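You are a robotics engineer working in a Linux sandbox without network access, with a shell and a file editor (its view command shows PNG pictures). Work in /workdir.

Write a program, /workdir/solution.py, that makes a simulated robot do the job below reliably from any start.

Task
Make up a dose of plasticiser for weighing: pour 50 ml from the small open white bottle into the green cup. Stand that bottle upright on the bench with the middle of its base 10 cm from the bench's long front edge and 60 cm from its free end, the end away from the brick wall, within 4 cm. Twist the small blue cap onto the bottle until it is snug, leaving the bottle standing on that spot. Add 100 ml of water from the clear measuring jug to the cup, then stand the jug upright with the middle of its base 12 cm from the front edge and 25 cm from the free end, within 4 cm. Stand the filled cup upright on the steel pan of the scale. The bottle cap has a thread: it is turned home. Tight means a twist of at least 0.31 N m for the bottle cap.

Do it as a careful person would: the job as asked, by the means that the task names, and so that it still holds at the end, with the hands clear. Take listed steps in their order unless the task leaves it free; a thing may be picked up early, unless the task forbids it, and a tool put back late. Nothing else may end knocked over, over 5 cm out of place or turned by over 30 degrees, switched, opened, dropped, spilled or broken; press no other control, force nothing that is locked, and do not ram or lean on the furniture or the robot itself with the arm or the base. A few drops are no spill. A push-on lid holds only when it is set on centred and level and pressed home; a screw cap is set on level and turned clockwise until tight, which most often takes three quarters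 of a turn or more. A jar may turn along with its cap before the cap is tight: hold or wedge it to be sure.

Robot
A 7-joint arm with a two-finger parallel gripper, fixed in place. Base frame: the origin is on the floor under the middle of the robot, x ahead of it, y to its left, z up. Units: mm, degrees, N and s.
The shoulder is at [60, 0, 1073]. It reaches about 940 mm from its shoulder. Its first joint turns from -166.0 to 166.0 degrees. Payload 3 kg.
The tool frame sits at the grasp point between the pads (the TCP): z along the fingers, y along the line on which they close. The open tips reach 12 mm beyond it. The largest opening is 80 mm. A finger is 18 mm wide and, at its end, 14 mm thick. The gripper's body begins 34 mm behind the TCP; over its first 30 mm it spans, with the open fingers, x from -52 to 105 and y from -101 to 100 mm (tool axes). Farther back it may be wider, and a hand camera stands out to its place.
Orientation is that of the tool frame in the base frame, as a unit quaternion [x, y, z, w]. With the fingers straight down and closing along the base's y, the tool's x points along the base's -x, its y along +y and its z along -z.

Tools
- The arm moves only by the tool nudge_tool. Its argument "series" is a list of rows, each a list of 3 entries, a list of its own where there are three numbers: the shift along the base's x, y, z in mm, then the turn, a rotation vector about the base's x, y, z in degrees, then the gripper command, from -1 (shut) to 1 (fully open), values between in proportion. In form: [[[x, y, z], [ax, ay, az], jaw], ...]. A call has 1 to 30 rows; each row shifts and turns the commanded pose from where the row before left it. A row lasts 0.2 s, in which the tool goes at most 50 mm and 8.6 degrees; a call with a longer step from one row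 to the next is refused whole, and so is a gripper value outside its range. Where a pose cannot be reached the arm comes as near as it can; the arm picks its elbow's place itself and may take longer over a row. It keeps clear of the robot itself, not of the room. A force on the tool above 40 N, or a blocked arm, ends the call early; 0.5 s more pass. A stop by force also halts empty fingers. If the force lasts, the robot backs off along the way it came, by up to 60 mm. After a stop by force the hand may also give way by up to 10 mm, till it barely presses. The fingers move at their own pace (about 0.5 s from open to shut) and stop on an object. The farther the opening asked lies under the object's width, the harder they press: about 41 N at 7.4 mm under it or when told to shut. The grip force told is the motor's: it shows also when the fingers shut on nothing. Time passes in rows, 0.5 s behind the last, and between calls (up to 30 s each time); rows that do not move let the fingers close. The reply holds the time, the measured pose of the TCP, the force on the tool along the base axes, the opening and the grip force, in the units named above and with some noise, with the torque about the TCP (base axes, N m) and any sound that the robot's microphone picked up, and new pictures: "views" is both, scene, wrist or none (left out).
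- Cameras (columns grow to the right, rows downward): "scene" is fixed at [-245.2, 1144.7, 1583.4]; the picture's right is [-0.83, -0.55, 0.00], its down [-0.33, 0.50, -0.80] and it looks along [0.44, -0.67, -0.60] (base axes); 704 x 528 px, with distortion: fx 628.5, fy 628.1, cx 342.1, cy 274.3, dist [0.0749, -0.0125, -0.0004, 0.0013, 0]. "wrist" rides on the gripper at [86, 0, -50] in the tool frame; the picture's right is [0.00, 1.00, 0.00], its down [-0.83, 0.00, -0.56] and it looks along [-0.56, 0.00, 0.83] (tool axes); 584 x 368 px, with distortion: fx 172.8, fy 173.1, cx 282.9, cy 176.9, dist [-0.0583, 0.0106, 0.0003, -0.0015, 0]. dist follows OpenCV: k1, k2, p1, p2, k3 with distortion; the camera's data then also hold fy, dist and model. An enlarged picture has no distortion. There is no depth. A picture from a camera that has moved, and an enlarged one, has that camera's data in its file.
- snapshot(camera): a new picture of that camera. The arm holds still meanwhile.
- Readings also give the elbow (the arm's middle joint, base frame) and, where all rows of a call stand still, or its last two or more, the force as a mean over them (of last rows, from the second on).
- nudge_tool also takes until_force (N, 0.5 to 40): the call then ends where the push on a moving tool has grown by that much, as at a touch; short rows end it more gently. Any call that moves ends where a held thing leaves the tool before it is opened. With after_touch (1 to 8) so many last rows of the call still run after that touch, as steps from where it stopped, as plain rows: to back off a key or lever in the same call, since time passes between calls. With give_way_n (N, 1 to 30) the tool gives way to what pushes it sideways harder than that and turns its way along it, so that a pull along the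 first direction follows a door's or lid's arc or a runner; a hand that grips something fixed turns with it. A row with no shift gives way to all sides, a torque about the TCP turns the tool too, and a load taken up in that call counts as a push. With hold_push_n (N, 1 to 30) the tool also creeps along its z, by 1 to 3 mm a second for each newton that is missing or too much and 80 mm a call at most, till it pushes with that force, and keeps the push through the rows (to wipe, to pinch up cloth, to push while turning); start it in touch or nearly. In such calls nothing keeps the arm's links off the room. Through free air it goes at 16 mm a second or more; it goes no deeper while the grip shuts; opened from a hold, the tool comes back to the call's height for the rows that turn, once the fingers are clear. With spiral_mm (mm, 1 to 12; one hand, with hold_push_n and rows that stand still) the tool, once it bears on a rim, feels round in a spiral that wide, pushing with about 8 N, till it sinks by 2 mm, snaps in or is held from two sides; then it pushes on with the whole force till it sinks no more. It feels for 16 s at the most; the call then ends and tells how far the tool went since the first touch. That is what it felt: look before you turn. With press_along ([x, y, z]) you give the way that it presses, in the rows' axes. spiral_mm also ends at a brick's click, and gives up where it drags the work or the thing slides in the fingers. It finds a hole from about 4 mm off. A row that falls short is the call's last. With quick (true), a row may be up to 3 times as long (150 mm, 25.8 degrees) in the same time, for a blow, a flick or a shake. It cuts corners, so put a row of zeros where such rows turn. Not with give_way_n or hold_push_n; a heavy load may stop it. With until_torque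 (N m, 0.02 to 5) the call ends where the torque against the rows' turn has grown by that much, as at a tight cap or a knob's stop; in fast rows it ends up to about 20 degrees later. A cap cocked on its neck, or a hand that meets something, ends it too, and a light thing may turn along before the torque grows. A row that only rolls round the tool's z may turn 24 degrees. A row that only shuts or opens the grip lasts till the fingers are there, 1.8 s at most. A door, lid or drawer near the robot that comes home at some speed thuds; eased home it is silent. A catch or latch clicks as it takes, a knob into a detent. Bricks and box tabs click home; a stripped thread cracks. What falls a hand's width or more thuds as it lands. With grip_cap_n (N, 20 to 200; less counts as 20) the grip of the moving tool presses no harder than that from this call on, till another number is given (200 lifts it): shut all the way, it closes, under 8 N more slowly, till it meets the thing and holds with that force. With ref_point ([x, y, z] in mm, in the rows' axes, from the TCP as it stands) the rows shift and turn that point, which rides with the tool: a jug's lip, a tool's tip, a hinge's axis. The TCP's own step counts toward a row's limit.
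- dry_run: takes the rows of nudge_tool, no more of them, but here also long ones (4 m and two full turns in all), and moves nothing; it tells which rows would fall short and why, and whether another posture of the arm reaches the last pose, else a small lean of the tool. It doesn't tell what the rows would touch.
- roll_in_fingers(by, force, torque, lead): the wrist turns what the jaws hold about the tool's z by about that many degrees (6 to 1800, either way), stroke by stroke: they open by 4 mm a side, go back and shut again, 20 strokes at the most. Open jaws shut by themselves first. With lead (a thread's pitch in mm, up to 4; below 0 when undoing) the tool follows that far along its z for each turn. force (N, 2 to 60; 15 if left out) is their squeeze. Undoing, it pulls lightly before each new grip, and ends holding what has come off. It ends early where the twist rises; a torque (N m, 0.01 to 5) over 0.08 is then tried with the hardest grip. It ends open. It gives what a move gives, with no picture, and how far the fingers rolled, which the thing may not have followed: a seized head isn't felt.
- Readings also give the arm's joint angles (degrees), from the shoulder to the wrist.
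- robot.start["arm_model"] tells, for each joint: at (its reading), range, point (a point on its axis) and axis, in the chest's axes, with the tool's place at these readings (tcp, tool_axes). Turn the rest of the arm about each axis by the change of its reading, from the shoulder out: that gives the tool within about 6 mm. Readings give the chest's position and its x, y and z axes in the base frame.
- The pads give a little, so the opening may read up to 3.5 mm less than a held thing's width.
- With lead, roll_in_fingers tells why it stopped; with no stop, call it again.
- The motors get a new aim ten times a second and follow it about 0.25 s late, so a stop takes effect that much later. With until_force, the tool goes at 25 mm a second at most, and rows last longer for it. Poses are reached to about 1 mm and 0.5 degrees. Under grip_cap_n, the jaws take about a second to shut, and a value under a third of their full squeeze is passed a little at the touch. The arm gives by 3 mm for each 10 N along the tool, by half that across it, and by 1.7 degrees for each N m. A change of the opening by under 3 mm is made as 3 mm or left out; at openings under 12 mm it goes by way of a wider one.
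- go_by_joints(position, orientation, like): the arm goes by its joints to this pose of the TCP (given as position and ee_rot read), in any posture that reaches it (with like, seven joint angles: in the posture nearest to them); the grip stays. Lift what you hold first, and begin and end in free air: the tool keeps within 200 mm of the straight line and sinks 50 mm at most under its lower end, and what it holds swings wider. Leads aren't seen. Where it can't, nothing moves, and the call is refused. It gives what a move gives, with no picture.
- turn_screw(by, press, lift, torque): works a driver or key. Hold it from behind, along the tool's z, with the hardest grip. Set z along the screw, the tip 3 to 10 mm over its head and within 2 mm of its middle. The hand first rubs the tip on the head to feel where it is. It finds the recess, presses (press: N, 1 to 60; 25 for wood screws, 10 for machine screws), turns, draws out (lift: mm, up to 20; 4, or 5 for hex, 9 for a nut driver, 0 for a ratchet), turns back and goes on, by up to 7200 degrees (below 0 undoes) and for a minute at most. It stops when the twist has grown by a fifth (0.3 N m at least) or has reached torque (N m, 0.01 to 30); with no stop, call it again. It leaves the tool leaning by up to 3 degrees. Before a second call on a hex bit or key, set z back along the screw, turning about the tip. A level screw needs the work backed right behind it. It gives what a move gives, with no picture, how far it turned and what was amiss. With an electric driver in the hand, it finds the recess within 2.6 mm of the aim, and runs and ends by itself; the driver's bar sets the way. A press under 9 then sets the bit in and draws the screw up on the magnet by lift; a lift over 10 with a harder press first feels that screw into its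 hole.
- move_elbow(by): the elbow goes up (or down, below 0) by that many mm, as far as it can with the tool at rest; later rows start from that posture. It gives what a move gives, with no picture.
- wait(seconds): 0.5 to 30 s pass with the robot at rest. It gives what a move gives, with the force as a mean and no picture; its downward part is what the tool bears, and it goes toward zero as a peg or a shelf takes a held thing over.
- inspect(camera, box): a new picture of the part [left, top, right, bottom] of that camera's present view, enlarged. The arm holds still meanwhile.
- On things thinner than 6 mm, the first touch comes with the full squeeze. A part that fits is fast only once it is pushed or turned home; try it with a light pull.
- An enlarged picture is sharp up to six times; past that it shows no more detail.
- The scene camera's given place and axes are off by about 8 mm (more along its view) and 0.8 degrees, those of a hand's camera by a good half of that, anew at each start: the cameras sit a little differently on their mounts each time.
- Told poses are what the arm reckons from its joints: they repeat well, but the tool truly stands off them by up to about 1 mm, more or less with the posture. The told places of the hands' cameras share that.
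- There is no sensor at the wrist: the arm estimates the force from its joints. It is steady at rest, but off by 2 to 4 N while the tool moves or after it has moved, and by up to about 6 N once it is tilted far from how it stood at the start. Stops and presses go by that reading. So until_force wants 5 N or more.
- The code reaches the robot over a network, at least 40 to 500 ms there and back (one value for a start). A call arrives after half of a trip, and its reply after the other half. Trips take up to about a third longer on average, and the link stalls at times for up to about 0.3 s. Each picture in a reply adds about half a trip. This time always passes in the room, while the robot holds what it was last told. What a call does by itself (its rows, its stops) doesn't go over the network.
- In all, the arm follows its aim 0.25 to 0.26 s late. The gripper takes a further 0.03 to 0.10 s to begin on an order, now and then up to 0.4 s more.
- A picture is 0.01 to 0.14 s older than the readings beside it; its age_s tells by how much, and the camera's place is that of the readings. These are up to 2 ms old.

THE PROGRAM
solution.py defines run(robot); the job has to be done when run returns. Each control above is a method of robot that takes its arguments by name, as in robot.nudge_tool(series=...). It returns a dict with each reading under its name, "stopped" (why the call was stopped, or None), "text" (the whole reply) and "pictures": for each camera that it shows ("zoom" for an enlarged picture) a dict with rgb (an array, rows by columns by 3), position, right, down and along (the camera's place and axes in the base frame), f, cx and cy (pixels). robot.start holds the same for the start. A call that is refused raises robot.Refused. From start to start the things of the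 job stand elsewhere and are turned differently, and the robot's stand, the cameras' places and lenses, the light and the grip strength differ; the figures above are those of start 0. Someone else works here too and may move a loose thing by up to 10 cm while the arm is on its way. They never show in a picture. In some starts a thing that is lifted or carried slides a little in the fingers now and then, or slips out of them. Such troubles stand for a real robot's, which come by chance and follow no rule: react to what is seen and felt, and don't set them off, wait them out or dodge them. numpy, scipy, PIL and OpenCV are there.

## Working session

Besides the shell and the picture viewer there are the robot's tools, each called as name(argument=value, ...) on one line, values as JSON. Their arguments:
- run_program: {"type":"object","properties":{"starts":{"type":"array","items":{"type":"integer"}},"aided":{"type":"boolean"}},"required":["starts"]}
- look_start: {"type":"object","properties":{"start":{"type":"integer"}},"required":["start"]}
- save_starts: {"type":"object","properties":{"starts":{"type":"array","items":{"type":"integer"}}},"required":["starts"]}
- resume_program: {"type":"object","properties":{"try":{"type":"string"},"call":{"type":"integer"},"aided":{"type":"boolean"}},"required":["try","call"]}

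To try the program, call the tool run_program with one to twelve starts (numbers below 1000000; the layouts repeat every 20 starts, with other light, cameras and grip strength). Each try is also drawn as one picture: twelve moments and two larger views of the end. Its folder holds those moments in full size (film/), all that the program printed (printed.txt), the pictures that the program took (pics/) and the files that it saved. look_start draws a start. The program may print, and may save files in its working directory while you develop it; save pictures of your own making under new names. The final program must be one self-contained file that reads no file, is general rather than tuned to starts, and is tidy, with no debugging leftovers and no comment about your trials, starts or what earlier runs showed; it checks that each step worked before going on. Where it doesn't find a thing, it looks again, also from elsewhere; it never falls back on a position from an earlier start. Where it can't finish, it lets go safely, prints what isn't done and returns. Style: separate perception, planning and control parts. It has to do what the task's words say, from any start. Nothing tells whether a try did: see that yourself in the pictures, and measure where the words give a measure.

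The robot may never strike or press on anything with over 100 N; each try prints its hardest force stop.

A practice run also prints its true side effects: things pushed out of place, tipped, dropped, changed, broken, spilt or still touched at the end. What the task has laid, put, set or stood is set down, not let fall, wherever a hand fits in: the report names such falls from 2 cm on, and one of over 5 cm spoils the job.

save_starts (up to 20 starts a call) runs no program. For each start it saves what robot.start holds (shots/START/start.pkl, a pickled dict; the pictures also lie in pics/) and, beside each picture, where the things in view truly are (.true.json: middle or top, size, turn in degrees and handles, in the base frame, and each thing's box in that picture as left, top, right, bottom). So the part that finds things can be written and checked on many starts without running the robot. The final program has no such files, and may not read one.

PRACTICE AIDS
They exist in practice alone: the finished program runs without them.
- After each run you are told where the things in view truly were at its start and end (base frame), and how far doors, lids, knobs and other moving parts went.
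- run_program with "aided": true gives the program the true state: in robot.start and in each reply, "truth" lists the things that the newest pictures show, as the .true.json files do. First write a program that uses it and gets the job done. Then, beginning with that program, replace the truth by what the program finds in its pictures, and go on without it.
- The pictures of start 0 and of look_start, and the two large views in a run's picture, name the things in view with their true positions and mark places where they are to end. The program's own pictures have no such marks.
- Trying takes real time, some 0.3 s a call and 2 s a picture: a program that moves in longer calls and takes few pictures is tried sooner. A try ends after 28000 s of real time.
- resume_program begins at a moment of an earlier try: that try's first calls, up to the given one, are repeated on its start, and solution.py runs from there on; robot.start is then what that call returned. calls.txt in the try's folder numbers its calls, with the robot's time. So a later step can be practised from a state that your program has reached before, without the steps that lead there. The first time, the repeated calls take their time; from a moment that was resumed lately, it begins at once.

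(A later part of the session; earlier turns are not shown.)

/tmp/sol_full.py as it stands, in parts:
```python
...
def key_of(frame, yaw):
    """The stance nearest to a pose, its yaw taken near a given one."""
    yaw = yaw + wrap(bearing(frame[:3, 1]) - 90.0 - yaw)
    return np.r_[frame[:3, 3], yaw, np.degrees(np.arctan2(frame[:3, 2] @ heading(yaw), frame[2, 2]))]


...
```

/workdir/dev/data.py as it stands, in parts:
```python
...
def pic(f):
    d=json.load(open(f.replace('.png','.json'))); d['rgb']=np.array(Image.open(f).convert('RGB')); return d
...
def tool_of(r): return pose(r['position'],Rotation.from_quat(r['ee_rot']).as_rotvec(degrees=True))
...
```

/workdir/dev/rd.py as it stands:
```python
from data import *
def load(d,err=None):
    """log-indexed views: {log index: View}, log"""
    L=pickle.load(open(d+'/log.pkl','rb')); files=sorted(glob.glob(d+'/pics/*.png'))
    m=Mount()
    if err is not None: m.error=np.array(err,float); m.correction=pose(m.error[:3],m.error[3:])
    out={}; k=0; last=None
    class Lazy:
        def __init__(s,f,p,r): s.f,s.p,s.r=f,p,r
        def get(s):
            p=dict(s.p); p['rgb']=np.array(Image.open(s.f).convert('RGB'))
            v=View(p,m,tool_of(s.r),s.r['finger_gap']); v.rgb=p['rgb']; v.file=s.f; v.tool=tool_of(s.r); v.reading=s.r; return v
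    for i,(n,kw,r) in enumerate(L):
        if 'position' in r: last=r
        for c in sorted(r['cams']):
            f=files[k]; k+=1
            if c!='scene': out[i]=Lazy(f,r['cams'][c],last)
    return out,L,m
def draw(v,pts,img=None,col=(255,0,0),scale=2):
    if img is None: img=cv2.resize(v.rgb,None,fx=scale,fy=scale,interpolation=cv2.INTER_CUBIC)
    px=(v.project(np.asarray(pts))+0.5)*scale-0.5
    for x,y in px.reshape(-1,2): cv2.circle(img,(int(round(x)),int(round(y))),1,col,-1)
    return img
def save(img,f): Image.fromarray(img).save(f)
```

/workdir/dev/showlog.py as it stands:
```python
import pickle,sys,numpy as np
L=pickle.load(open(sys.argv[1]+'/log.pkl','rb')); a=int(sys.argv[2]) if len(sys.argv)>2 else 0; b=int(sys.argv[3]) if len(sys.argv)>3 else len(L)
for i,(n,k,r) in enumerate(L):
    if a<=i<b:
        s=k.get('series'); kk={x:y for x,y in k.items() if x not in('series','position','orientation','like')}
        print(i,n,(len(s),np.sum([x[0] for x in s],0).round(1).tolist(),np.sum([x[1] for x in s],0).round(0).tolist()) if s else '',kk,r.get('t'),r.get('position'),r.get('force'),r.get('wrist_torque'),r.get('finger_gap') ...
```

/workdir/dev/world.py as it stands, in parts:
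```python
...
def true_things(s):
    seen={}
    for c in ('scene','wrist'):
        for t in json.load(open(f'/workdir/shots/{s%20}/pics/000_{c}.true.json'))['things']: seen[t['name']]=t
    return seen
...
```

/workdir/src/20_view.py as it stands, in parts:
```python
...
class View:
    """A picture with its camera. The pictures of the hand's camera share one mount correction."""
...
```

View /tmp/o.png

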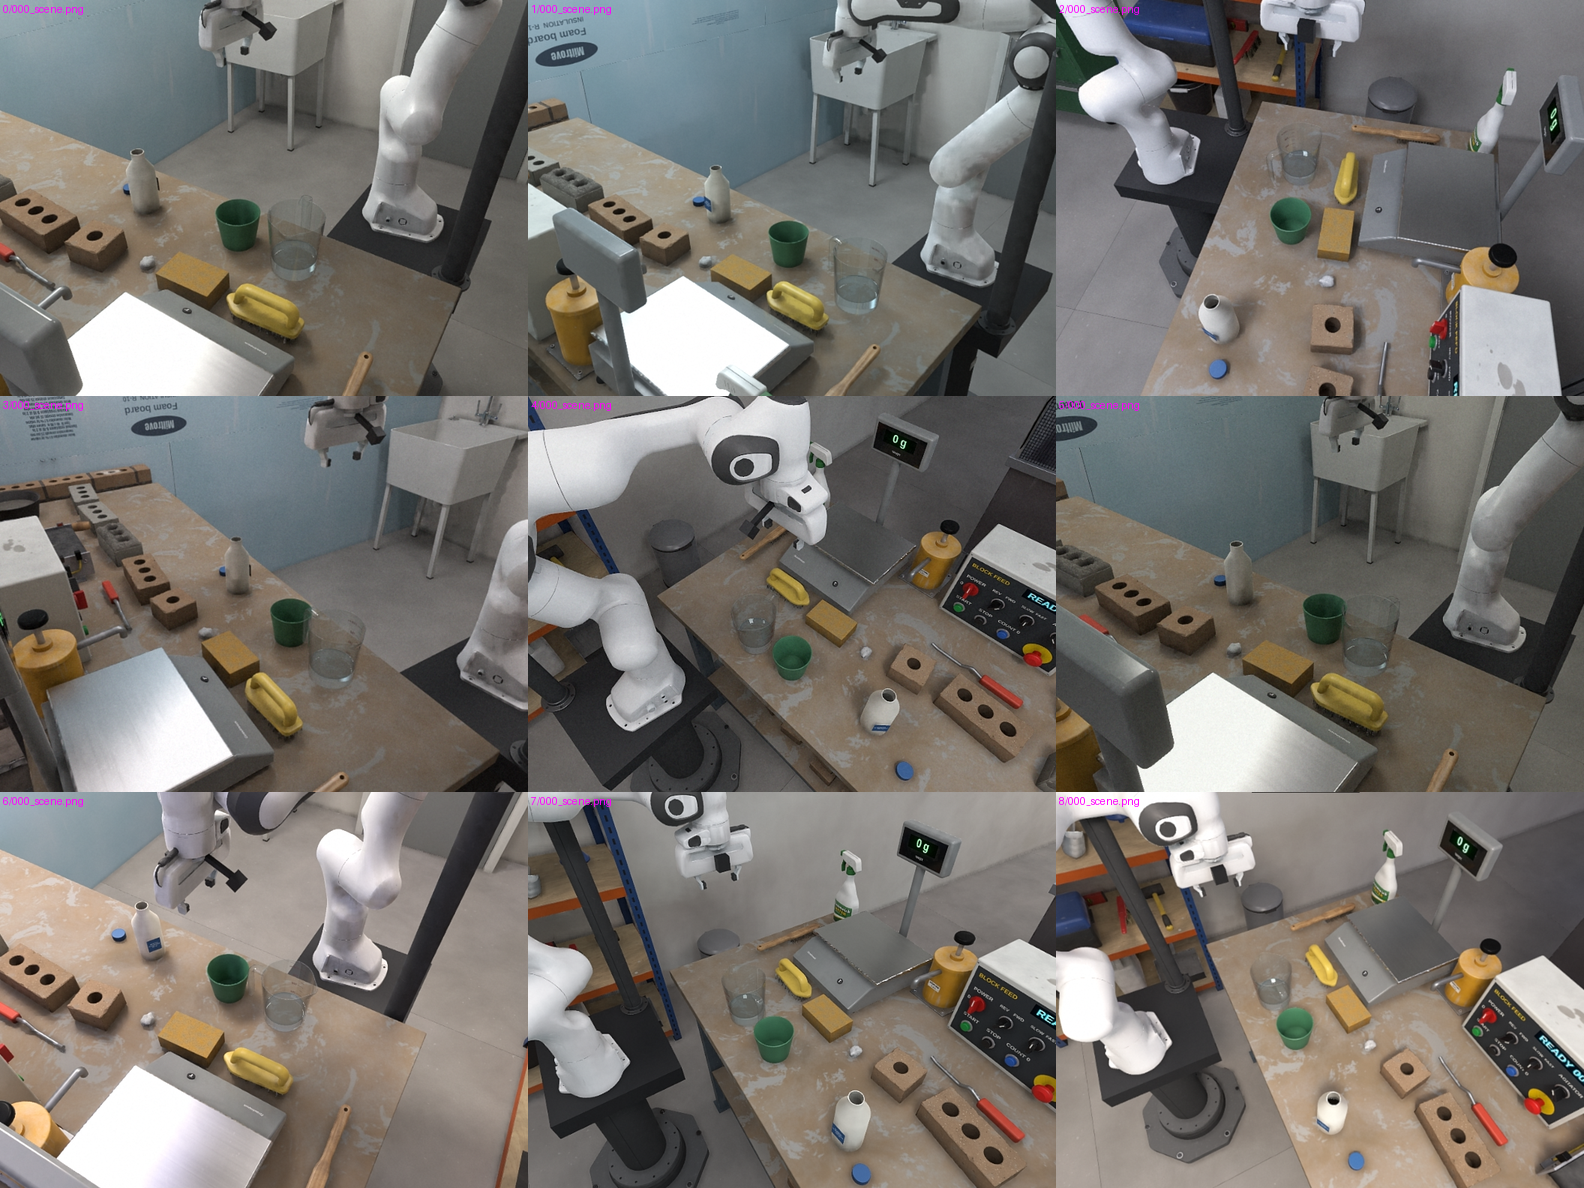

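```bash
cd /workdir && cat > /tmp/e.py <<'E'
import sys; sys.path.insert(0,'/workdir/dev')
from rd import *
d='runs/024_start6'
V,L,m=load(d,np.load(d+'/mount.npy'))
S=pickle.load(open(d+'/state.pkl','rb')); held=S['held'][-1][2]
for i,(n,k,r) in enumerate(L):
    if 'position' in r: last=r
    for t in r.get('truth') or []:
        if t['name']=='measuring jug' and i>70:
            f=tool_of(last)@held
            print(i,t['centre'],t['yaw'],t['tilt'],t.get('foot_top_z'),key_of(f,0).round(1),last['finger_gap'],last['gripper_force'])
E
python3 /tmp/e.py; grep -E "plan|close|held" runs/024_start6/notes.txt; python3 dev/showlog.py runs/024_start6 216 224;  python3 dev/showlog.py runs/024_start6 52 58
```

```text
71 [85.0, 340.0, 922.0] 0.0 0 [850.0, 995.0] [  24.   344.2 1004.7 -161.2   -5.8] 30.0 0.0
72 [85.0, 340.0, 922.0] 0.0 0 [850.0, 995.0] [ 89.6 357.9 946.6 179.2   0. ] 30.0 0.2
73 [85.0, 340.0, 922.0] 0.0 0 [850.0, 995.0] [ 89.3 357.6 946.8 179.7  -0. ] 30.0 0.0
74 [85.0, 340.0, 922.0] 0.0 0 [850.0, 995.0] [ 89.3 357.6 946.8 179.7  -0. ] 30.0 0.0
75 [85.0, 340.0, 922.0] 0.0 0 [850.0, 995.0] [ 76.6 345.2 883.5 179.7  -0. ] 30.0 0.0
76 [85.0, 340.0, 922.0] 0.0 0 [850.0, 995.0] [ 76.6 345.2 883.5 179.7  -0. ] 30.0 0.0
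77 [85.0, 340.0, 922.0] 0.0 0 [850.0, 995.0] [ 77.  344.3 883.8 179.7  -0. ] 30.0 0.0
78 [85.0, 340.0, 922.0] 0.0 0 [850.0, 995.0] [ 71.2 337.1 850.5 179.7  -0. ] 30.0 0.1
79 [86.0, 336.0, 923.0] 4.0 0 [850.0, 995.0] [ 71.6 336.7 850.6 179.8   0.2] 3.5 22.5
80 [86.0, 336.0, 923.0] 4.0 0 [850.0, 995.0] [ 71.6 336.7 850.6 179.8   0.2] 3.5 22.5
81 [85.0, 336.0, 934.0] 4.0 0 [861.0, 1007.0] [ 70.5 337.1 862.2 179.8   0. ] 3.5 21.6
82 [86.0, 336.0, 1186.0] 4.0 0 [1113.0, 1259.0] [  70.5  337.  1114.4  179.8   -0.1] 3.5 21.8
83 [151.0, 464.0, 1171.0] 86.0 1 [1097.0, 1244.0] [ 148.1  449.6 1099.2  -97.8    0.3] 3.5 22.2
84 [211.0, 566.0, 1156.0] 168.0 1 [1082.0, 1229.0] [ 225.6  560.9 1084.2  -15.5    0.2] 3.5 22.4
85 [211.0, 566.0, 1156.0] 168.0 1 [1082.0, 1229.0] [ 225.6  560.9 1084.2  -15.5    0.2] 3.5 22.4
86 [-25.0, 759.0, 1101.0] 171.0 39 [987.0, 1215.0] [ -59.2  767.  1036.   -15.3   39.7] 3.5 21.9
87 [-24.0, 758.0, 1105.0] 172.0 46 [988.0, 1221.0] [ -67.   768.2 1045.9  -15.3   48. ] 3.5 22.2
88 [-23.0, 758.0, 1105.0] 172.0 48 [988.0, 1222.0] [ -67.8  769.2 1046.8  -15.2   49.1] 3.5 22.1
89 [-23.0, 759.0, 1105.0] 172.0 48 [988.0, 1222.0] [ -67.8  769.2 1046.9  -15.2   49.1] 3.5 22.0
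90 [212.0, 568.0, 1156.0] 169.0 1 [1082.0, 1231.0] [ 226.   561.8 1084.7  -15.7    0.1] 3.5 22.2
91 [212.0, 568.0, 1156.0] 169.0 1 [1082.0, 1231.0] [ 226.   561.8 1084.7  -15.7    0.1] 3.5 22.2
92 [-24.0, 760.0, 1102.0] 171.0 42 [985.0, 1218.0] [ -63.5  768.6 1040.   -15.6   43.8] 3.5 21.6
93 [-23.0, 759.0, 1105.0] 172.0 47 [987.0, 1222.0] [ -67.5  768.9 1047.   -15.6   49. ] 3.5 22.4
94 [-22.0, 759.0, 1105.0] 172.0 48 [987.0, 1222.0] [ -68.   769.2 1048.1  -15.7   49.9] 3.5 21.9
95 [-22.0, 759.0, 1105.0] 172.0 48 [987.0, 1222.0] [ -68.1  769.2 1048.   -15.7   49.9] 3.5 21.7
96 [213.0, 568.0, 1156.0] 169.0 2 [1080.0, 1232.0] [ 225.1  561.6 1084.   -15.5    0.5] 3.5 21.8
97 [213.0, 569.0, 1156.0] 169.0 3 [1080.0, 1233.0] [ 225.1  561.6 1084.   -15.5    0.5] 3.5 21.8
98 [-24.0, 761.0, 1102.0] 172.0 42 [985.0, 1219.0] [ -64.7  769.4 1041.1  -15.6   44.6] 3.5 22.1
99 [-23.0, 761.0, 1105.0] 172.0 48 [987.0, 1222.0] [ -69.5  769.8 1048.2  -15.6   50.1] 3.5 22.0
100 [-23.0, 760.0, 1105.0] 172.0 48 [987.0, 1222.0] [ -69.9  769.4 1048.8  -15.6   50.7] 3.5 21.9
101 [-23.0, 760.0, 1104.0] 172.0 48 [986.0, 1222.0] [ -70.   769.4 1048.8  -15.6   50.7] 3.5 21.9
102 [213.0, 569.0, 1156.0] 169.0 3 [1079.0, 1233.0] [ 224.5  561.5 1084.1  -15.4    0.5] 3.5 22.4
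103 [213.0, 569.0, 1156.0] 169.0 3 [1078.0, 1234.0] [ 224.5  561.5 1084.1  -15.4    0.5] 3.5 22.4
104 [-24.0, 761.0, 1102.0] 172.0 43 [985.0, 1219.0] [ -66.   767.8 1042.3  -15.3   45.2] 3.5 21.7
105 [-22.0, 761.0, 1104.0] 172.0 48 [986.0, 1223.0] [ -70.1  769.3 1049.   -15.4   50.9] 3.5 21.8
106 [-22.0, 761.0, 1106.0] 173.0 50 [987.0, 1224.0] [ -71.6  770.1 1051.6  -15.5   52.4] 3.5 22.2
107 [-22.0, 761.0, 1106.0] 173.0 49 [987.0, 1224.0] [ -71.7  770.1 1051.6  -15.5   52.4] 3.5 21.8
108 [213.0, 570.0, 1155.0] 169.0 4 [1076.0, 1234.0] [ 224.2  561.2 1083.6  -15.5    0.4] 3.5 21.9
109 [213.0, 570.0, 1156.0] 169.0 4 [1077.0, 1235.0] [ 224.2  561.2 1083.6  -15.5    0.4] 3.5 21.9
110 [-23.0, 762.0, 1103.0] 172.0 44 [984.0, 1221.0] [ -67.2  768.8 1044.6  -15.4   47.2] 3.5 22.1
111 [-22.0, 761.0, 1105.0] 173.0 49 [986.0, 1224.0] [ -70.9  769.4 1051.3  -15.5   52.2] 3.5 21.8
112 [-21.0, 761.0, 1105.0] 173.0 50 [986.0, 1224.0] [ -71.1  769.4 1051.7  -15.5   52.7] 3.5 22.1
113 [-21.0, 761.0, 1105.0] 173.0 50 [986.0, 1224.0] [ -71.1  769.4 1051.7  -15.5   52.7] 3.5 22.2
114 [214.0, 570.0, 1157.0] 169.0 5 [1077.0, 1237.0] [ 224.4  561.4 1084.9  -15.5    0.3] 3.5 21.8
115 [214.0, 570.0, 1157.0] 169.0 5 [1076.0, 1237.0] [ 224.4  561.4 1084.9  -15.5    0.3] 3.5 21.8
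116 [-23.0, 762.0, 1102.0] 172.0 45 [983.0, 1220.0] [ -67.6  768.4 1044.   -15.7   47.5] 3.5 21.8
117 [-21.0, 762.0, 1106.0] 173.0 50 [986.0, 1225.0] [ -72.   770.  1053.   -15.6   53.3] 3.5 22.7
118 [-20.0, 762.0, 1106.0] 173.0 51 [987.0, 1226.0] [ -71.6  770.3 1054.1  -15.7   53.9] 3.5 22.4
119 [-21.0, 762.0, 1106.0] 173.0 51 [986.0, 1225.0] [ -71.9  770.  1054.   -15.5   54. ] 3.5 22.2
120 [215.0, 570.0, 1156.0] 170.0 5 [1075.0, 1237.0] [ 225.1  561.  1084.5  -15.5    0.2] 3.5 21.4
121 [214.0, 571.0, 1156.0] 170.0 5 [1075.0, 1237.0] [ 225.1  561.  1084.5  -15.5    0.2] 3.5 21.4
122 [-22.0, 763.0, 1102.0] 172.0 46 [983.0, 1222.0] [ -68.9  769.2 1046.1  -15.5   48.9] 3.5 21.9
123 [-20.0, 762.0, 1106.0] 173.0 51 [986.0, 1226.0] [ -71.5  770.2 1054.3  -15.5   54.2] 3.5 21.7
124 [-19.0, 762.0, 1107.0] 173.0 51 [987.0, 1226.0] [ -71.5  770.  1055.5  -15.5   54.8] 3.5 22.0
125 [-19.0, 762.0, 1106.0] 174.0 51 [987.0, 1226.0] [ -71.6  770.  1055.5  -15.5   54.8] 3.5 22.6
126 [216.0, 571.0, 1157.0] 170.0 6 [1074.0, 1240.0] [ 226.1  561.3 1085.6  -15.5   -0. ] 3.5 21.8
127 [216.0, 571.0, 1157.0] 170.0 6 [1074.0, 1240.0] [ 226.1  561.3 1085.6  -15.5   -0. ] 3.5 21.8
128 [-20.0, 763.0, 1104.0] 173.0 46 [984.0, 1224.0] [ -67.8  768.9 1048.5  -15.4   49.5] 3.5 22.1
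129 [-18.0, 762.0, 1107.0] 173.0 51 [986.0, 1227.0] [ -71.   769.4 1056.   -15.4   54.9] 3.5 22.4
130 [-18.0, 762.0, 1106.0] 174.0 53 [986.0, 1227.0] [ -72.6  769.7 1057.3  -15.3   56.5] 3.5 22.2
131 [-18.0, 762.0, 1107.0] 174.0 52 [987.0, 1228.0] [ -72.2  769.7 1057.9  -15.3   56.3] 3.5 21.7
132 [216.0, 572.0, 1156.0] 170.0 7 [1073.0, 1240.0] [ 225.1  561.2 1084.6  -15.5    0.4] 3.5 22.1
133 [216.0, 572.0, 1157.0] 170.0 7 [1073.0, 1240.0] [ 225.1  561.2 1084.6  -15.5    0.4] 3.5 22.1
134 [-19.0, 763.0, 1104.0] 173.0 47 [983.0, 1224.0] [ -69.1  769.  1049.7  -15.5   51.1] 3.5 21.8
135 [-17.0, 763.0, 1107.0] 174.0 52 [986.0, 1227.0] [ -71.5  770.  1057.6  -15.5   56.1] 3.5 21.8
136 [-18.0, 763.0, 1107.0] 174.0 53 [987.0, 1228.0] [ -72.5  770.2 1059.1  -15.5   57.1] 3.5 22.3
137 [-17.0, 763.0, 1107.0] 174.0 53 [987.0, 1228.0] [ -72.5  770.2 1059.1  -15.5   57.1] 3.5 21.7
138 [217.0, 572.0, 1157.0] 170.0 7 [1073.0, 1242.0] [ 225.6  561.1 1085.7  -15.6    0.2] 3.5 22.0
139 [217.0, 572.0, 1157.0] 170.0 7 [1073.0, 1242.0] [ 225.6  561.1 1085.7  -15.6    0.2] 3.5 22.0
140 [-19.0, 764.0, 1104.0] 173.0 48 [984.0, 1225.0] [ -69.   769.  1051.1  -15.4   51.6] 3.1 21.9
141 [-17.0, 764.0, 1108.0] 174.0 53 [987.0, 1228.0] [ -72.   770.  1059.7  -15.5   57. ] 3.1 22.4
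142 [-16.0, 764.0, 1108.0] 174.0 54 [987.0, 1229.0] [ -71.9  770.9 1061.2  -15.6   58. ] 3.1 21.6
143 [-16.0, 764.0, 1108.0] 174.0 54 [987.0, 1229.0] [ -71.7  770.8 1061.3  -15.6   58. ] 3.1 22.2
144 [218.0, 573.0, 1157.0] 170.0 8 [1071.0, 1242.0] [ 226.   561.5 1085.   -15.5    0.1] 3.1 21.9
145 [217.0, 573.0, 1157.0] 170.0 8 [1071.0, 1242.0] [ 226.   561.5 1085.   -15.5    0.1] 3.1 21.9
146 [-19.0, 765.0, 1105.0] 173.0 48 [984.0, 1226.0] [ -69.6  769.8 1052.5  -15.4   52.3] 3.1 21.9
147 [-16.0, 764.0, 1109.0] 174.0 53 [988.0, 1230.0] [ -71.8  770.7 1061.3  -15.4   57.8] 3.1 21.9
148 [-16.0, 764.0, 1109.0] 174.0 55 [989.0, 1230.0] [ -72.5  770.4 1063.7  -15.5   59.1] 3.1 21.6
149 [-15.0, 764.0, 1109.0] 175.0 55 [989.0, 1230.0] [ -72.6  770.4 1063.8  -15.5   59.1] 3.1 21.7
150 [218.0, 574.0, 1157.0] 170.0 9 [1071.0, 1244.0] [ 225.7  561.8 1085.7  -15.5    0.3] 3.1 22.3
151 [218.0, 574.0, 1156.0] 170.0 9 [1070.0, 1243.0] [ 225.7  561.8 1085.7  -15.5    0.3] 3.1 22.3
152 [-17.0, 765.0, 1105.0] 174.0 49 [983.0, 1226.0] [ -70.2  770.6 1054.2  -15.3   53.8] 3.1 22.1
153 [-15.0, 765.0, 1109.0] 175.0 54 [988.0, 1230.0] [ -72.1  770.6 1063.3  -15.4   59.1] 3.1 22.1
154 [-15.0, 765.0, 1109.0] 175.0 55 [988.0, 1230.0] [ -72.8  771.6 1064.9  -15.4   60.1] 3.1 22.2
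155 [-15.0, 765.0, 1109.0] 175.0 55 [988.0, 1230.0] [ -73.1  771.4 1064.9  -15.3   60.1] 3.1 21.9
156 [218.0, 575.0, 1157.0] 170.0 9 [1070.0, 1244.0] [ 225.4  563.  1085.7  -15.3    0.4] 3.1 22.2
157 [218.0, 575.0, 1157.0] 170.0 10 [1070.0, 1245.0] [ 225.4  563.  1085.7  -15.3    0.4] 3.1 22.2
158 [-17.0, 766.0, 1105.0] 174.0 50 [984.0, 1227.0] [ -71.   770.6 1056.2  -15.6   54.8] 3.1 21.6
159 [-14.0, 766.0, 1110.0] 175.0 55 [988.0, 1231.0] [ -71.8  771.7 1065.2  -15.5   60. ] 3.1 21.7
160 [-14.0, 766.0, 1110.0] 175.0 56 [989.0, 1231.0] [ -73.   772.  1066.8  -15.6   60.9] 3.1 22.0
161 [-13.0, 765.0, 1110.0] 175.0 56 [989.0, 1231.0] [ -71.6  771.6 1066.9  -15.6   60.9] 3.1 21.6
162 [219.0, 575.0, 1158.0] 170.0 10 [1070.0, 1246.0] [ 226.2  562.5 1086.3  -15.5    0.2] 3.1 22.0
163 [219.0, 575.0, 1157.0] 170.0 10 [1069.0, 1245.0] [ 226.2  562.5 1086.3  -15.5    0.2] 3.1 22.0
164 [-17.0, 766.0, 1106.0] 174.0 51 [984.0, 1228.0] [ -71.3  771.  1057.3  -15.5   55.5] 3.1 22.1
165 [-14.0, 767.0, 1111.0] 175.0 56 [990.0, 1232.0] [ -73.1  772.7 1067.7  -15.5   61. ] 3.1 21.4
166 [-13.0, 766.0, 1111.0] 176.0 57 [990.0, 1232.0] [ -73.   772.3 1069.   -15.5   62.1] 3.1 22.1
167 [-13.0, 766.0, 1111.0] 176.0 57 [990.0, 1232.0] [ -73.3  772.1 1069.1  -15.5   62.1] 3.1 22.1
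168 [219.0, 577.0, 1158.0] 171.0 10 [1069.0, 1247.0] [ 225.9  563.4 1086.6  -15.4   -0. ] 3.1 22.1
169 [218.0, 576.0, 1158.0] 171.0 10 [1069.0, 1246.0] [ 225.9  563.4 1086.6  -15.4   -0. ] 3.1 22.1
170 [-15.0, 767.0, 1108.0] 174.0 52 [986.0, 1230.0] [ -71.1  771.7 1059.9  -15.6   56.6] 3.1 21.7
171 [-13.0, 767.0, 1112.0] 175.0 57 [990.0, 1233.0] [ -72.7  772.6 1069.4  -15.7   62. ] 3.1 22.2
172 [-13.0, 767.0, 1112.0] 176.0 58 [991.0, 1233.0] [ -73.1  772.8 1071.4  -15.7   63.1] 3.1 21.8
173 [-12.0, 767.0, 1112.0] 176.0 58 [991.0, 1233.0] [ -73.1  773.  1071.3  -15.7   63.1] 3.1 21.4
174 [220.0, 576.0, 1158.0] 170.0 11 [1069.0, 1247.0] [ 226.3  562.9 1086.3  -15.6    0.2] 3.1 22.0
175 [220.0, 577.0, 1158.0] 170.0 11 [1068.0, 1247.0] [ 226.3  562.9 1086.3  -15.6    0.2] 3.1 22.0
176 [-14.0, 768.0, 1108.0] 175.0 53 [986.0, 1230.0] [ -71.1  772.  1062.1  -15.5   57.8] 3.1 21.8
177 [-12.0, 768.0, 1112.0] 176.0 58 [991.0, 1233.0] [ -72.5  773.3 1071.5  -15.6   63.2] 3.1 21.3
178 [-11.0, 767.0, 1112.0] 176.0 59 [991.0, 1233.0] [ -72.   772.7 1072.1  -15.6   63.7] 3.1 21.4
179 [-11.0, 767.0, 1112.0] 176.0 59 [991.0, 1233.0] [ -72.   772.7 1072.1  -15.6   63.7] 3.1 22.3
180 [220.0, 576.0, 1157.0] 171.0 11 [1068.0, 1247.0] [ 225.2  562.4 1085.8  -15.5    0.4] 3.1 21.9
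181 [220.0, 577.0, 1158.0] 171.0 11 [1068.0, 1247.0] [ 225.2  562.4 1085.8  -15.5    0.4] 3.1 21.9
182 [-15.0, 768.0, 1109.0] 175.0 53 [986.0, 1231.0] [ -71.9  772.4 1063.   -15.4   58.1] 3.1 22.3
183 [-11.0, 767.0, 1113.0] 176.0 59 [992.0, 1234.0] [ -72.8  772.1 1073.3  -15.5   63.9] 3.1 22.1
184 [-11.0, 767.0, 1114.0] 177.0 60 [993.0, 1235.0] [ -73.1  772.3 1075.8  -15.6   65.2] 3.1 21.7
185 [-11.0, 767.0, 1114.0] 177.0 60 [993.0, 1234.0] [ -73.4  772.3 1075.4  -15.5   65.2] 3.1 22.0
186 [219.0, 577.0, 1158.0] 171.0 11 [1068.0, 1247.0] [ 225.1  562.3 1086.   -15.6    0.3] 3.1 21.9
187 [220.0, 577.0, 1158.0] 171.0 11 [1067.0, 1248.0] [ 225.1  562.3 1086.   -15.6    0.3] 3.1 21.9
188 [-13.0, 768.0, 1110.0] 175.0 55 [987.0, 1232.0] [ -71.9  772.4 1065.6  -15.8   59.8] 3.1 22.5
189 [-11.0, 768.0, 1113.0] 176.0 60 [992.0, 1234.0] [ -73.   773.2 1074.6  -15.7   64.8] 3.1 21.7
190 [-11.0, 768.0, 1114.0] 177.0 61 [993.0, 1234.0] [ -73.8  772.8 1076.6  -15.6   66.3] 3.1 21.5
191 [-10.0, 767.0, 1115.0] 177.0 61 [994.0, 1235.0] [ -73.2  772.8 1077.4  -15.6   66.2] 3.1 22.0
192 [220.0, 578.0, 1158.0] 171.0 12 [1067.0, 1248.0] [ 225.5  563.5 1086.   -15.5    0.2] 3.1 21.7
193 [220.0, 578.0, 1158.0] 171.0 12 [1067.0, 1249.0] [ 225.5  563.5 1086.   -15.5    0.2] 3.1 21.7
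194 [-13.0, 769.0, 1110.0] 175.0 56 [988.0, 1233.0] [ -72.4  772.9 1067.5  -15.6   60.8] 3.1 22.2
195 [-10.0, 768.0, 1115.0] 177.0 61 [994.0, 1236.0] [ -73.6  772.7 1077.8  -15.6   66.1] 3.1 21.9
196 [-9.0, 767.0, 1115.0] 178.0 61 [995.0, 1236.0] [ -72.6  772.9 1078.9  -15.6   66.9] 3.1 22.1
197 [-9.0, 768.0, 1115.0] 178.0 61 [994.0, 1235.0] [ -72.4  772.7 1078.7  -15.6   66.8] 3.1 21.7
198 [220.0, 577.0, 1158.0] 171.0 12 [1067.0, 1249.0] [ 225.5  562.4 1086.   -15.4    0.4] 3.1 22.1
199 [221.0, 578.0, 1158.0] 171.0 12 [1066.0, 1249.0] [ 225.5  562.4 1086.   -15.4    0.4] 3.1 22.1
200 [-13.0, 769.0, 1110.0] 176.0 56 [988.0, 1233.0] [ -72.5  772.6 1068.5  -15.6   61.4] 3.1 22.5
201 [-9.0, 767.0, 1115.0] 178.0 61 [995.0, 1236.0] [ -72.2  772.2 1079.2  -15.3   66.9] 3.1 21.8
202 [-7.0, 767.0, 1116.0] 178.0 62 [996.0, 1236.0] [ -71.4  771.9 1081.   -15.3   67.9] 3.1 22.2
203 [-7.0, 767.0, 1116.0] 178.0 62 [996.0, 1236.0] [ -71.4  771.9 1080.9  -15.3   67.9] 3.1 21.9
204 [221.0, 578.0, 1158.0] 171.0 13 [1066.0, 1250.0] [ 226.3  563.3 1086.3  -15.2    0.3] 3.1 22.0
205 [221.0, 579.0, 1158.0] 171.0 13 [1066.0, 1250.0] [ 226.3  563.3 1086.3  -15.2    0.3] 3.1 22.0
206 [-11.0, 769.0, 1112.0] 176.0 57 [990.0, 1234.0] [ -71.7  773.  1070.9  -15.7   62.3] 3.1 22.0
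207 [-8.0, 767.0, 1116.0] 178.0 62 [995.0, 1236.0] [ -71.6  772.1 1080.3  -15.6   67.8] 3.1 21.8
208 [-7.0, 767.0, 1117.0] 179.0 64 [997.0, 1236.0] [ -72.1  772.5 1083.5  -15.6   69.3] 3.1 22.0
209 [-7.0, 767.0, 1116.0] 179.0 64 [997.0, 1236.0] [ -71.9  772.1 1083.   -15.6   69.3] 3.1 21.9
210 [221.0, 577.0, 1157.0] 171.0 13 [1066.0, 1249.0] [ 226.3  562.6 1085.7  -15.5    0.3] 3.1 22.1
211 [221.0, 578.0, 1158.0] 171.0 13 [1065.0, 1250.0] [ 226.3  562.6 1085.7  -15.5    0.3] 3.1 22.1
212 [-10.0, 768.0, 1112.0] 177.0 58 [990.0, 1234.0] [ -71.7  772.1 1072.9  -15.6   63.8] 3.1 21.6
213 [-7.0, 767.0, 1117.0] 179.0 64 [997.0, 1237.0] [ -72.   772.2 1083.4  -15.6   69.1] 3.1 22.0
214 [-6.0, 768.0, 1117.0] 179.0 64 [998.0, 1237.0] [ -71.8  772.8 1084.8  -15.6   70. ] 3.1 21.7
215 [-6.0, 768.0, 1117.0] 179.0 64 [998.0, 1237.0] [ -71.8  772.6 1084.8  -15.5   70. ] 3.1 22.3
216 [222.0, 578.0, 1158.0] 171.0 13 [1065.0, 1250.0] [ 226.3  563.7 1086.2  -15.5    0.3] 2.7 22.2
217 [221.0, 578.0, 1158.0] 171.0 13 [1065.0, 1250.0] [ 226.3  563.7 1086.2  -15.5    0.3] 2.7 22.2
218 [-10.0, 768.0, 1113.0] 177.0 59 [991.0, 1235.0] [ -72.1  772.1 1074.2  -15.6   64.4] 2.7 22.1
219 [-6.0, 767.0, 1117.0] 179.0 64 [998.0, 1237.0] [ -71.7  771.5 1084.5  -15.7   70.1] 2.7 21.9
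220 [-5.0, 767.0, 1118.0] 180.0 65 [999.0, 1237.0] [ -71.   772.1 1086.6  -15.8   71. ] 2.7 21.7
221 [-5.0, 767.0, 1118.0] 180.0 65 [999.0, 1237.0] [ -71.1  772.  1086.4  -15.8   71. ] 2.7 22.4
222 [221.0, 577.0, 1157.0] 171.0 13 [1065.0, 1250.0] [ 226.2  562.3 1085.6  -15.3    0.4] 2.7 21.9
223 [222.0, 577.0, 1158.0] 171.0 13 [1065.0, 1250.0] [ 226.2  562.3 1085.6  -15.3    0.4] 2.7 21.9
224 [160.0, 617.0, 1194.0] 105.0 13 [1101.0, 1287.0] [ 148.7  606.5 1122.4  -81.8    0. ] 2.7 21.9
34 plan ('cup', np.float64(0.85), array([48.,  0., 67.]), np.float64(80.0))
42 close cup True 3.1 21.8
72 plan ('jug', np.float64(0.76), array([-52.,  26., 129.]), np.float64(179.4))
80 held jug [ 2.7 -1.8  2. ] -1.6 0.52 0.2
81 close jug True 3.5 21.6
216 nudge_tool (21, [148.9, -167.4, 37.7], [-19.0, -68.0, 0.0]) {} 683.6 [184.0, 601.9, 1215.6] [-1.7, 0.4, -3.6] [-0.1, 0.02, -0.02] 2.7 
217 inspect  {'camera': 'wrist', 'box': [127, 99, 233, 196]} None None None None None 
218 nudge_tool (20, [-157.7, 169.7, -38.8], [17.0, 63.0, 0.0]) {} 689.4 [25.5, 771.9, 1176.5] [-1.3, -0.9, -4.3] [0.05, 0.0, -0.02] 2.7 
219 nudge_tool (9, [9.3, -2.6, 1.1], [1.0, 5.0, 0.0]) {} 692.2 [35.1, 768.3, 1177.1] [-0.9, -0.7, -5.5] [0.15, 0.07, 0.03] 2.7 
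220 nudge_tool (5, [1.7, -0.5, 0.1], [0.0, 1.0, 0.0]) {} 694.2 [37.2, 768.3, 1177.6] [0.0, -2.0, -5.9] [0.12, 0.19, -0.12] 2.7 
221 wait  {'seconds': 7.0} 702.3 [37.1, 768.2, 1177.4] [-0.1, -2.0, -5.7] [0.11, 0.19, -0.13] 2.7 
222 nudge_tool (21, [147.1, -166.9, 37.6], [-19.0, -68.0, 0.0]) {} 707.5 [184.3, 600.7, 1215.1] [-2.4, 0.5, -2.8] [-0.15, 0.13, -0.07] 2.7 
223 inspect  {'camera': 'wrist', 'box': [127, 97, 232, 195]} None None None None None 
52 snapshot  {'camera': 'scene'} None None None None None 
53 go_by_joints  {} 98.8 [149.8, 616.3, 1023.9] [-0.9, -0.6, 1.9] [0.03, 0.03, -0.02] 29.6 
54 nudge_tool (2, [0.0, 0.0, 0.0], [0.0, 0.0, 0.0]) {} 100.5 [150.2, 615.8, 1023.7] [-1.2, -0.3, 2.0] [0.08, 0.04, 0.03] 0.0 
55 nudge_tool (7, [0.0, 0.0, -80.0], [0.0, 0.0, 0.0]) {} 103.0 [149.4, 615.8, 944.1] [-1.2, 1.5, -0.1] [-0.16, -0.08, -0.06] 0.0 
56 nudge_tool (24, [0.0, 0.0, -35.0], [0.0, 0.0, 0.0]) {'until_force': 8.0} 106.3 [150.2, 616.0, 932.3] [-1.4, -1.2, 0.6] [0.08, -0.07, 0.01] 0.0 stopped in row 11: the force on the tool
57 nudge_tool (8, [0.0, 0.0, 100.0], [0.0, 0.0, 0.0]) {} 108.9 [149.5, 615.7, 1032.5] [0.2, 1.7, -0.3] [-0.12, 0.22, -0.07] 0.0 
```

```bash
cd /workdir && cat > /tmp/f.py <<'E'
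import sys; sys.path.insert(0,'/workdir/dev')
from rd import *
ims=[]
for s in range(20):
    f=f'/workdir/shots/{s}/pics/000_scene.png'; p=pic(f); v=View(p)
    d=json.load(open(f.replace('.png','.true.json'))); d=d if isinstance(d,list) else d.get('things',d)
    t=[x for x in d if x['name']=='measuring jug'][0]
    b=t['box']; c=((b[0]+b[2])/2,(b[1]+b[3])/2); h=int(62)
    im=cv2.resize(cv2.getRectSubPix(p['rgb'],(2*h,2*h),c),(320,320),interpolation=cv2.INTER_CUBIC)
    im=np.clip(im.astype(float)*1.4,0,255).astype(np.uint8); cv2.putText(im,str(s),(4,14),0,0.5,(255,255,0),1); ims.append(im)
save(np.vstack([np.hstack(ims[k:k+5]) for k in range(0,20,5)]),'/tmp/o.png')
E
python3 /tmp/f.py
```

```text
(no output)
```

View /tmp/o.png

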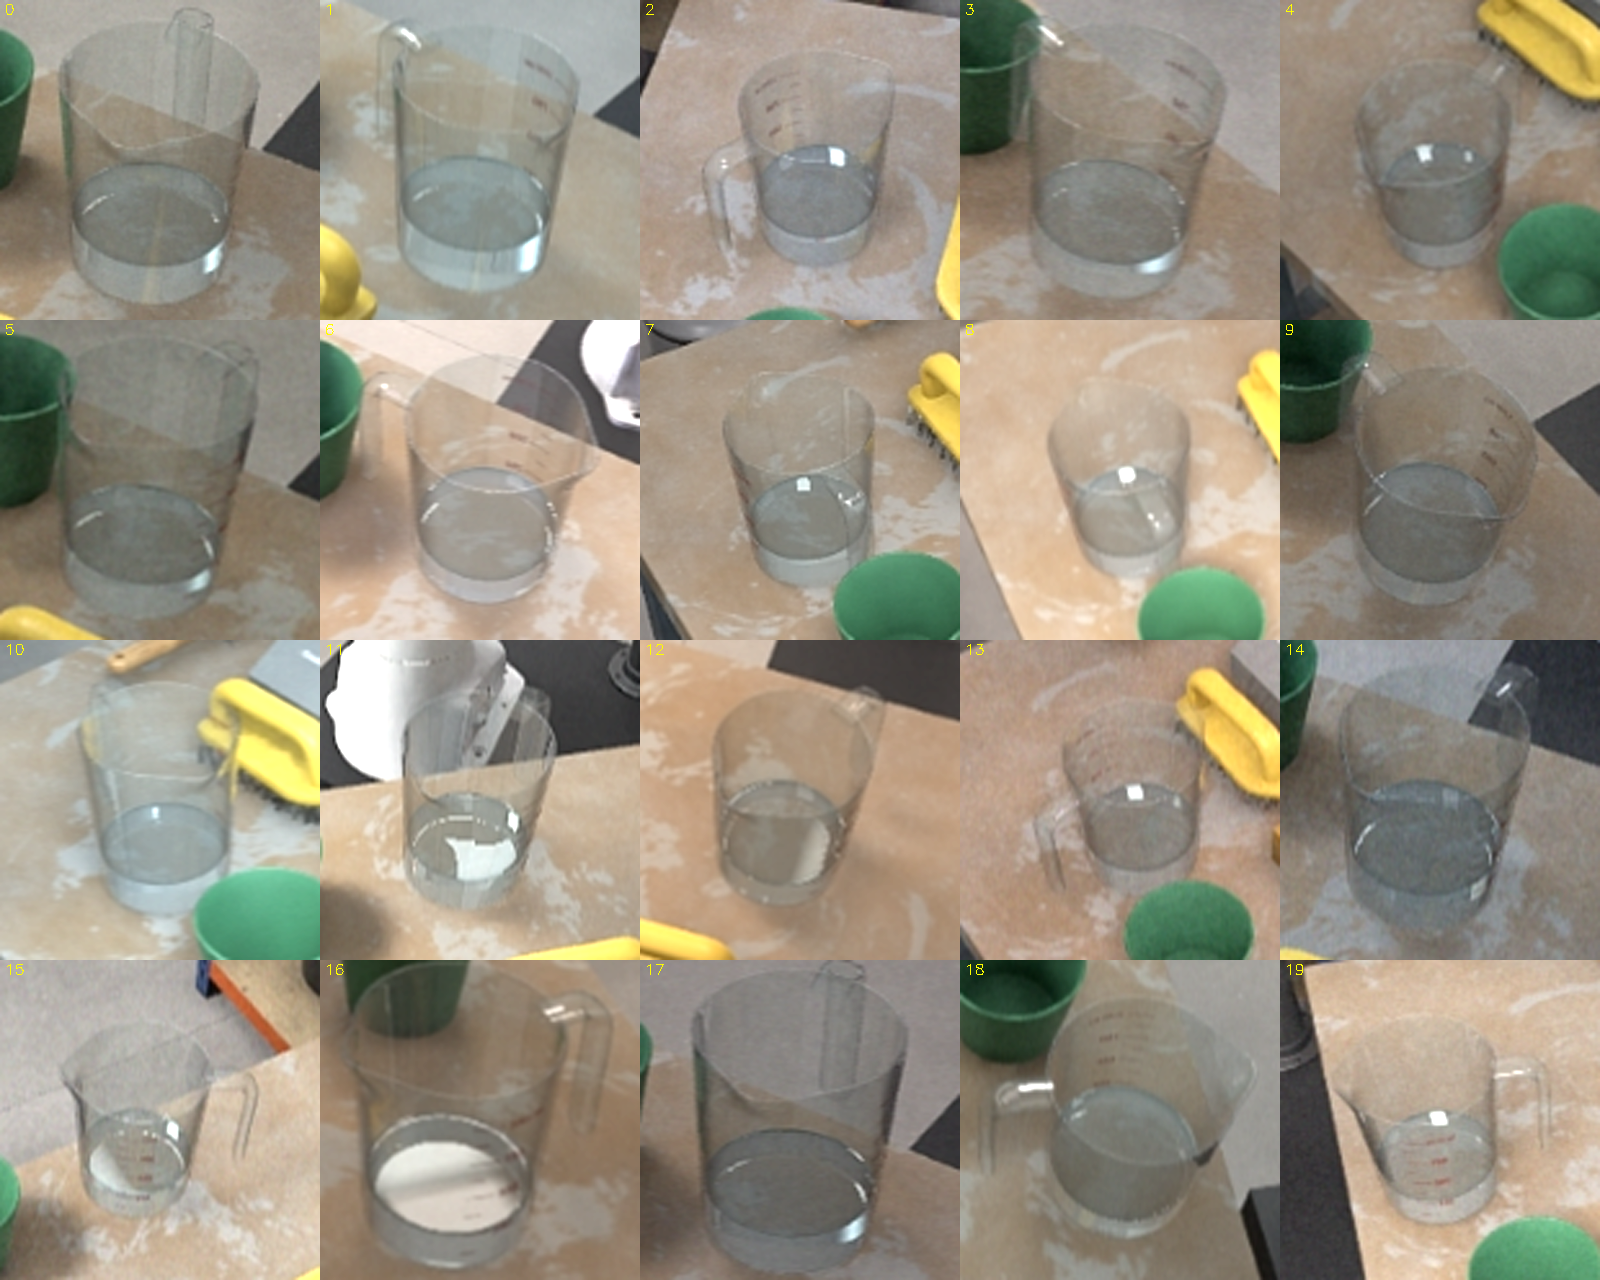

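```bash
cd /workdir && cat > /tmp/g.py <<'E'
import sys; sys.path.insert(0,'/workdir/dev')
from rd import *
d='runs/024_start6'
V,L,m=load(d,np.load(d+'/mount.npy'))
print([t for t in L[52][2]['truth'] if 'tare' in t['name']])
ims=[]
for s in (4,7,8):
    f=f'/workdir/shots/{s}/pics/000_scene.png'; p=pic(f)
    T=json.load(open(f.replace('.png','.true.json'))); T=T if isinstance(T,list) else T.get('things',T)
    t=[x for x in T if 'tare' in x['name']][0]; print(s,t,[ (x['name'],x['centre']) for x in T if 'pan' in x['name'] or 'jug' in x['name']])
    b=t['box']; c=((b[0]+b[2])/2,(b[1]+b[3])/2); h=50
    ims.append(cv2.resize(cv2.getRectSubPix(p['rgb'],(2*h,2*h),c),(400,400),interpolation=cv2.INTER_CUBIC))
save(np.hstack(ims),'/tmp/o.png')
E
python3 /tmp/g.py
```

```text
[{'name': 'bench scale tare button', 'centre': [150.0, 616.0, 914.0], 'handles': [[150.0, 616.0, 916.0]], 'moves': 'slides', 'axis': [0.0, 0.51, -0.86], 'now': -0.0, 'shut_open': [0.0, 2.0]}]Traceback (most recent call last):
  File "/tmp/g.py", line 10, in <module>
    t=[x for x in T if 'tare' in x['name']][0]; print(s,t,[ (x['name'],x['centre']) for x in T if 'pan' in x['name'] or 'jug' in x['name']])
                                                                       ~^^^^^^^^^^
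KeyError: 'centre'
```

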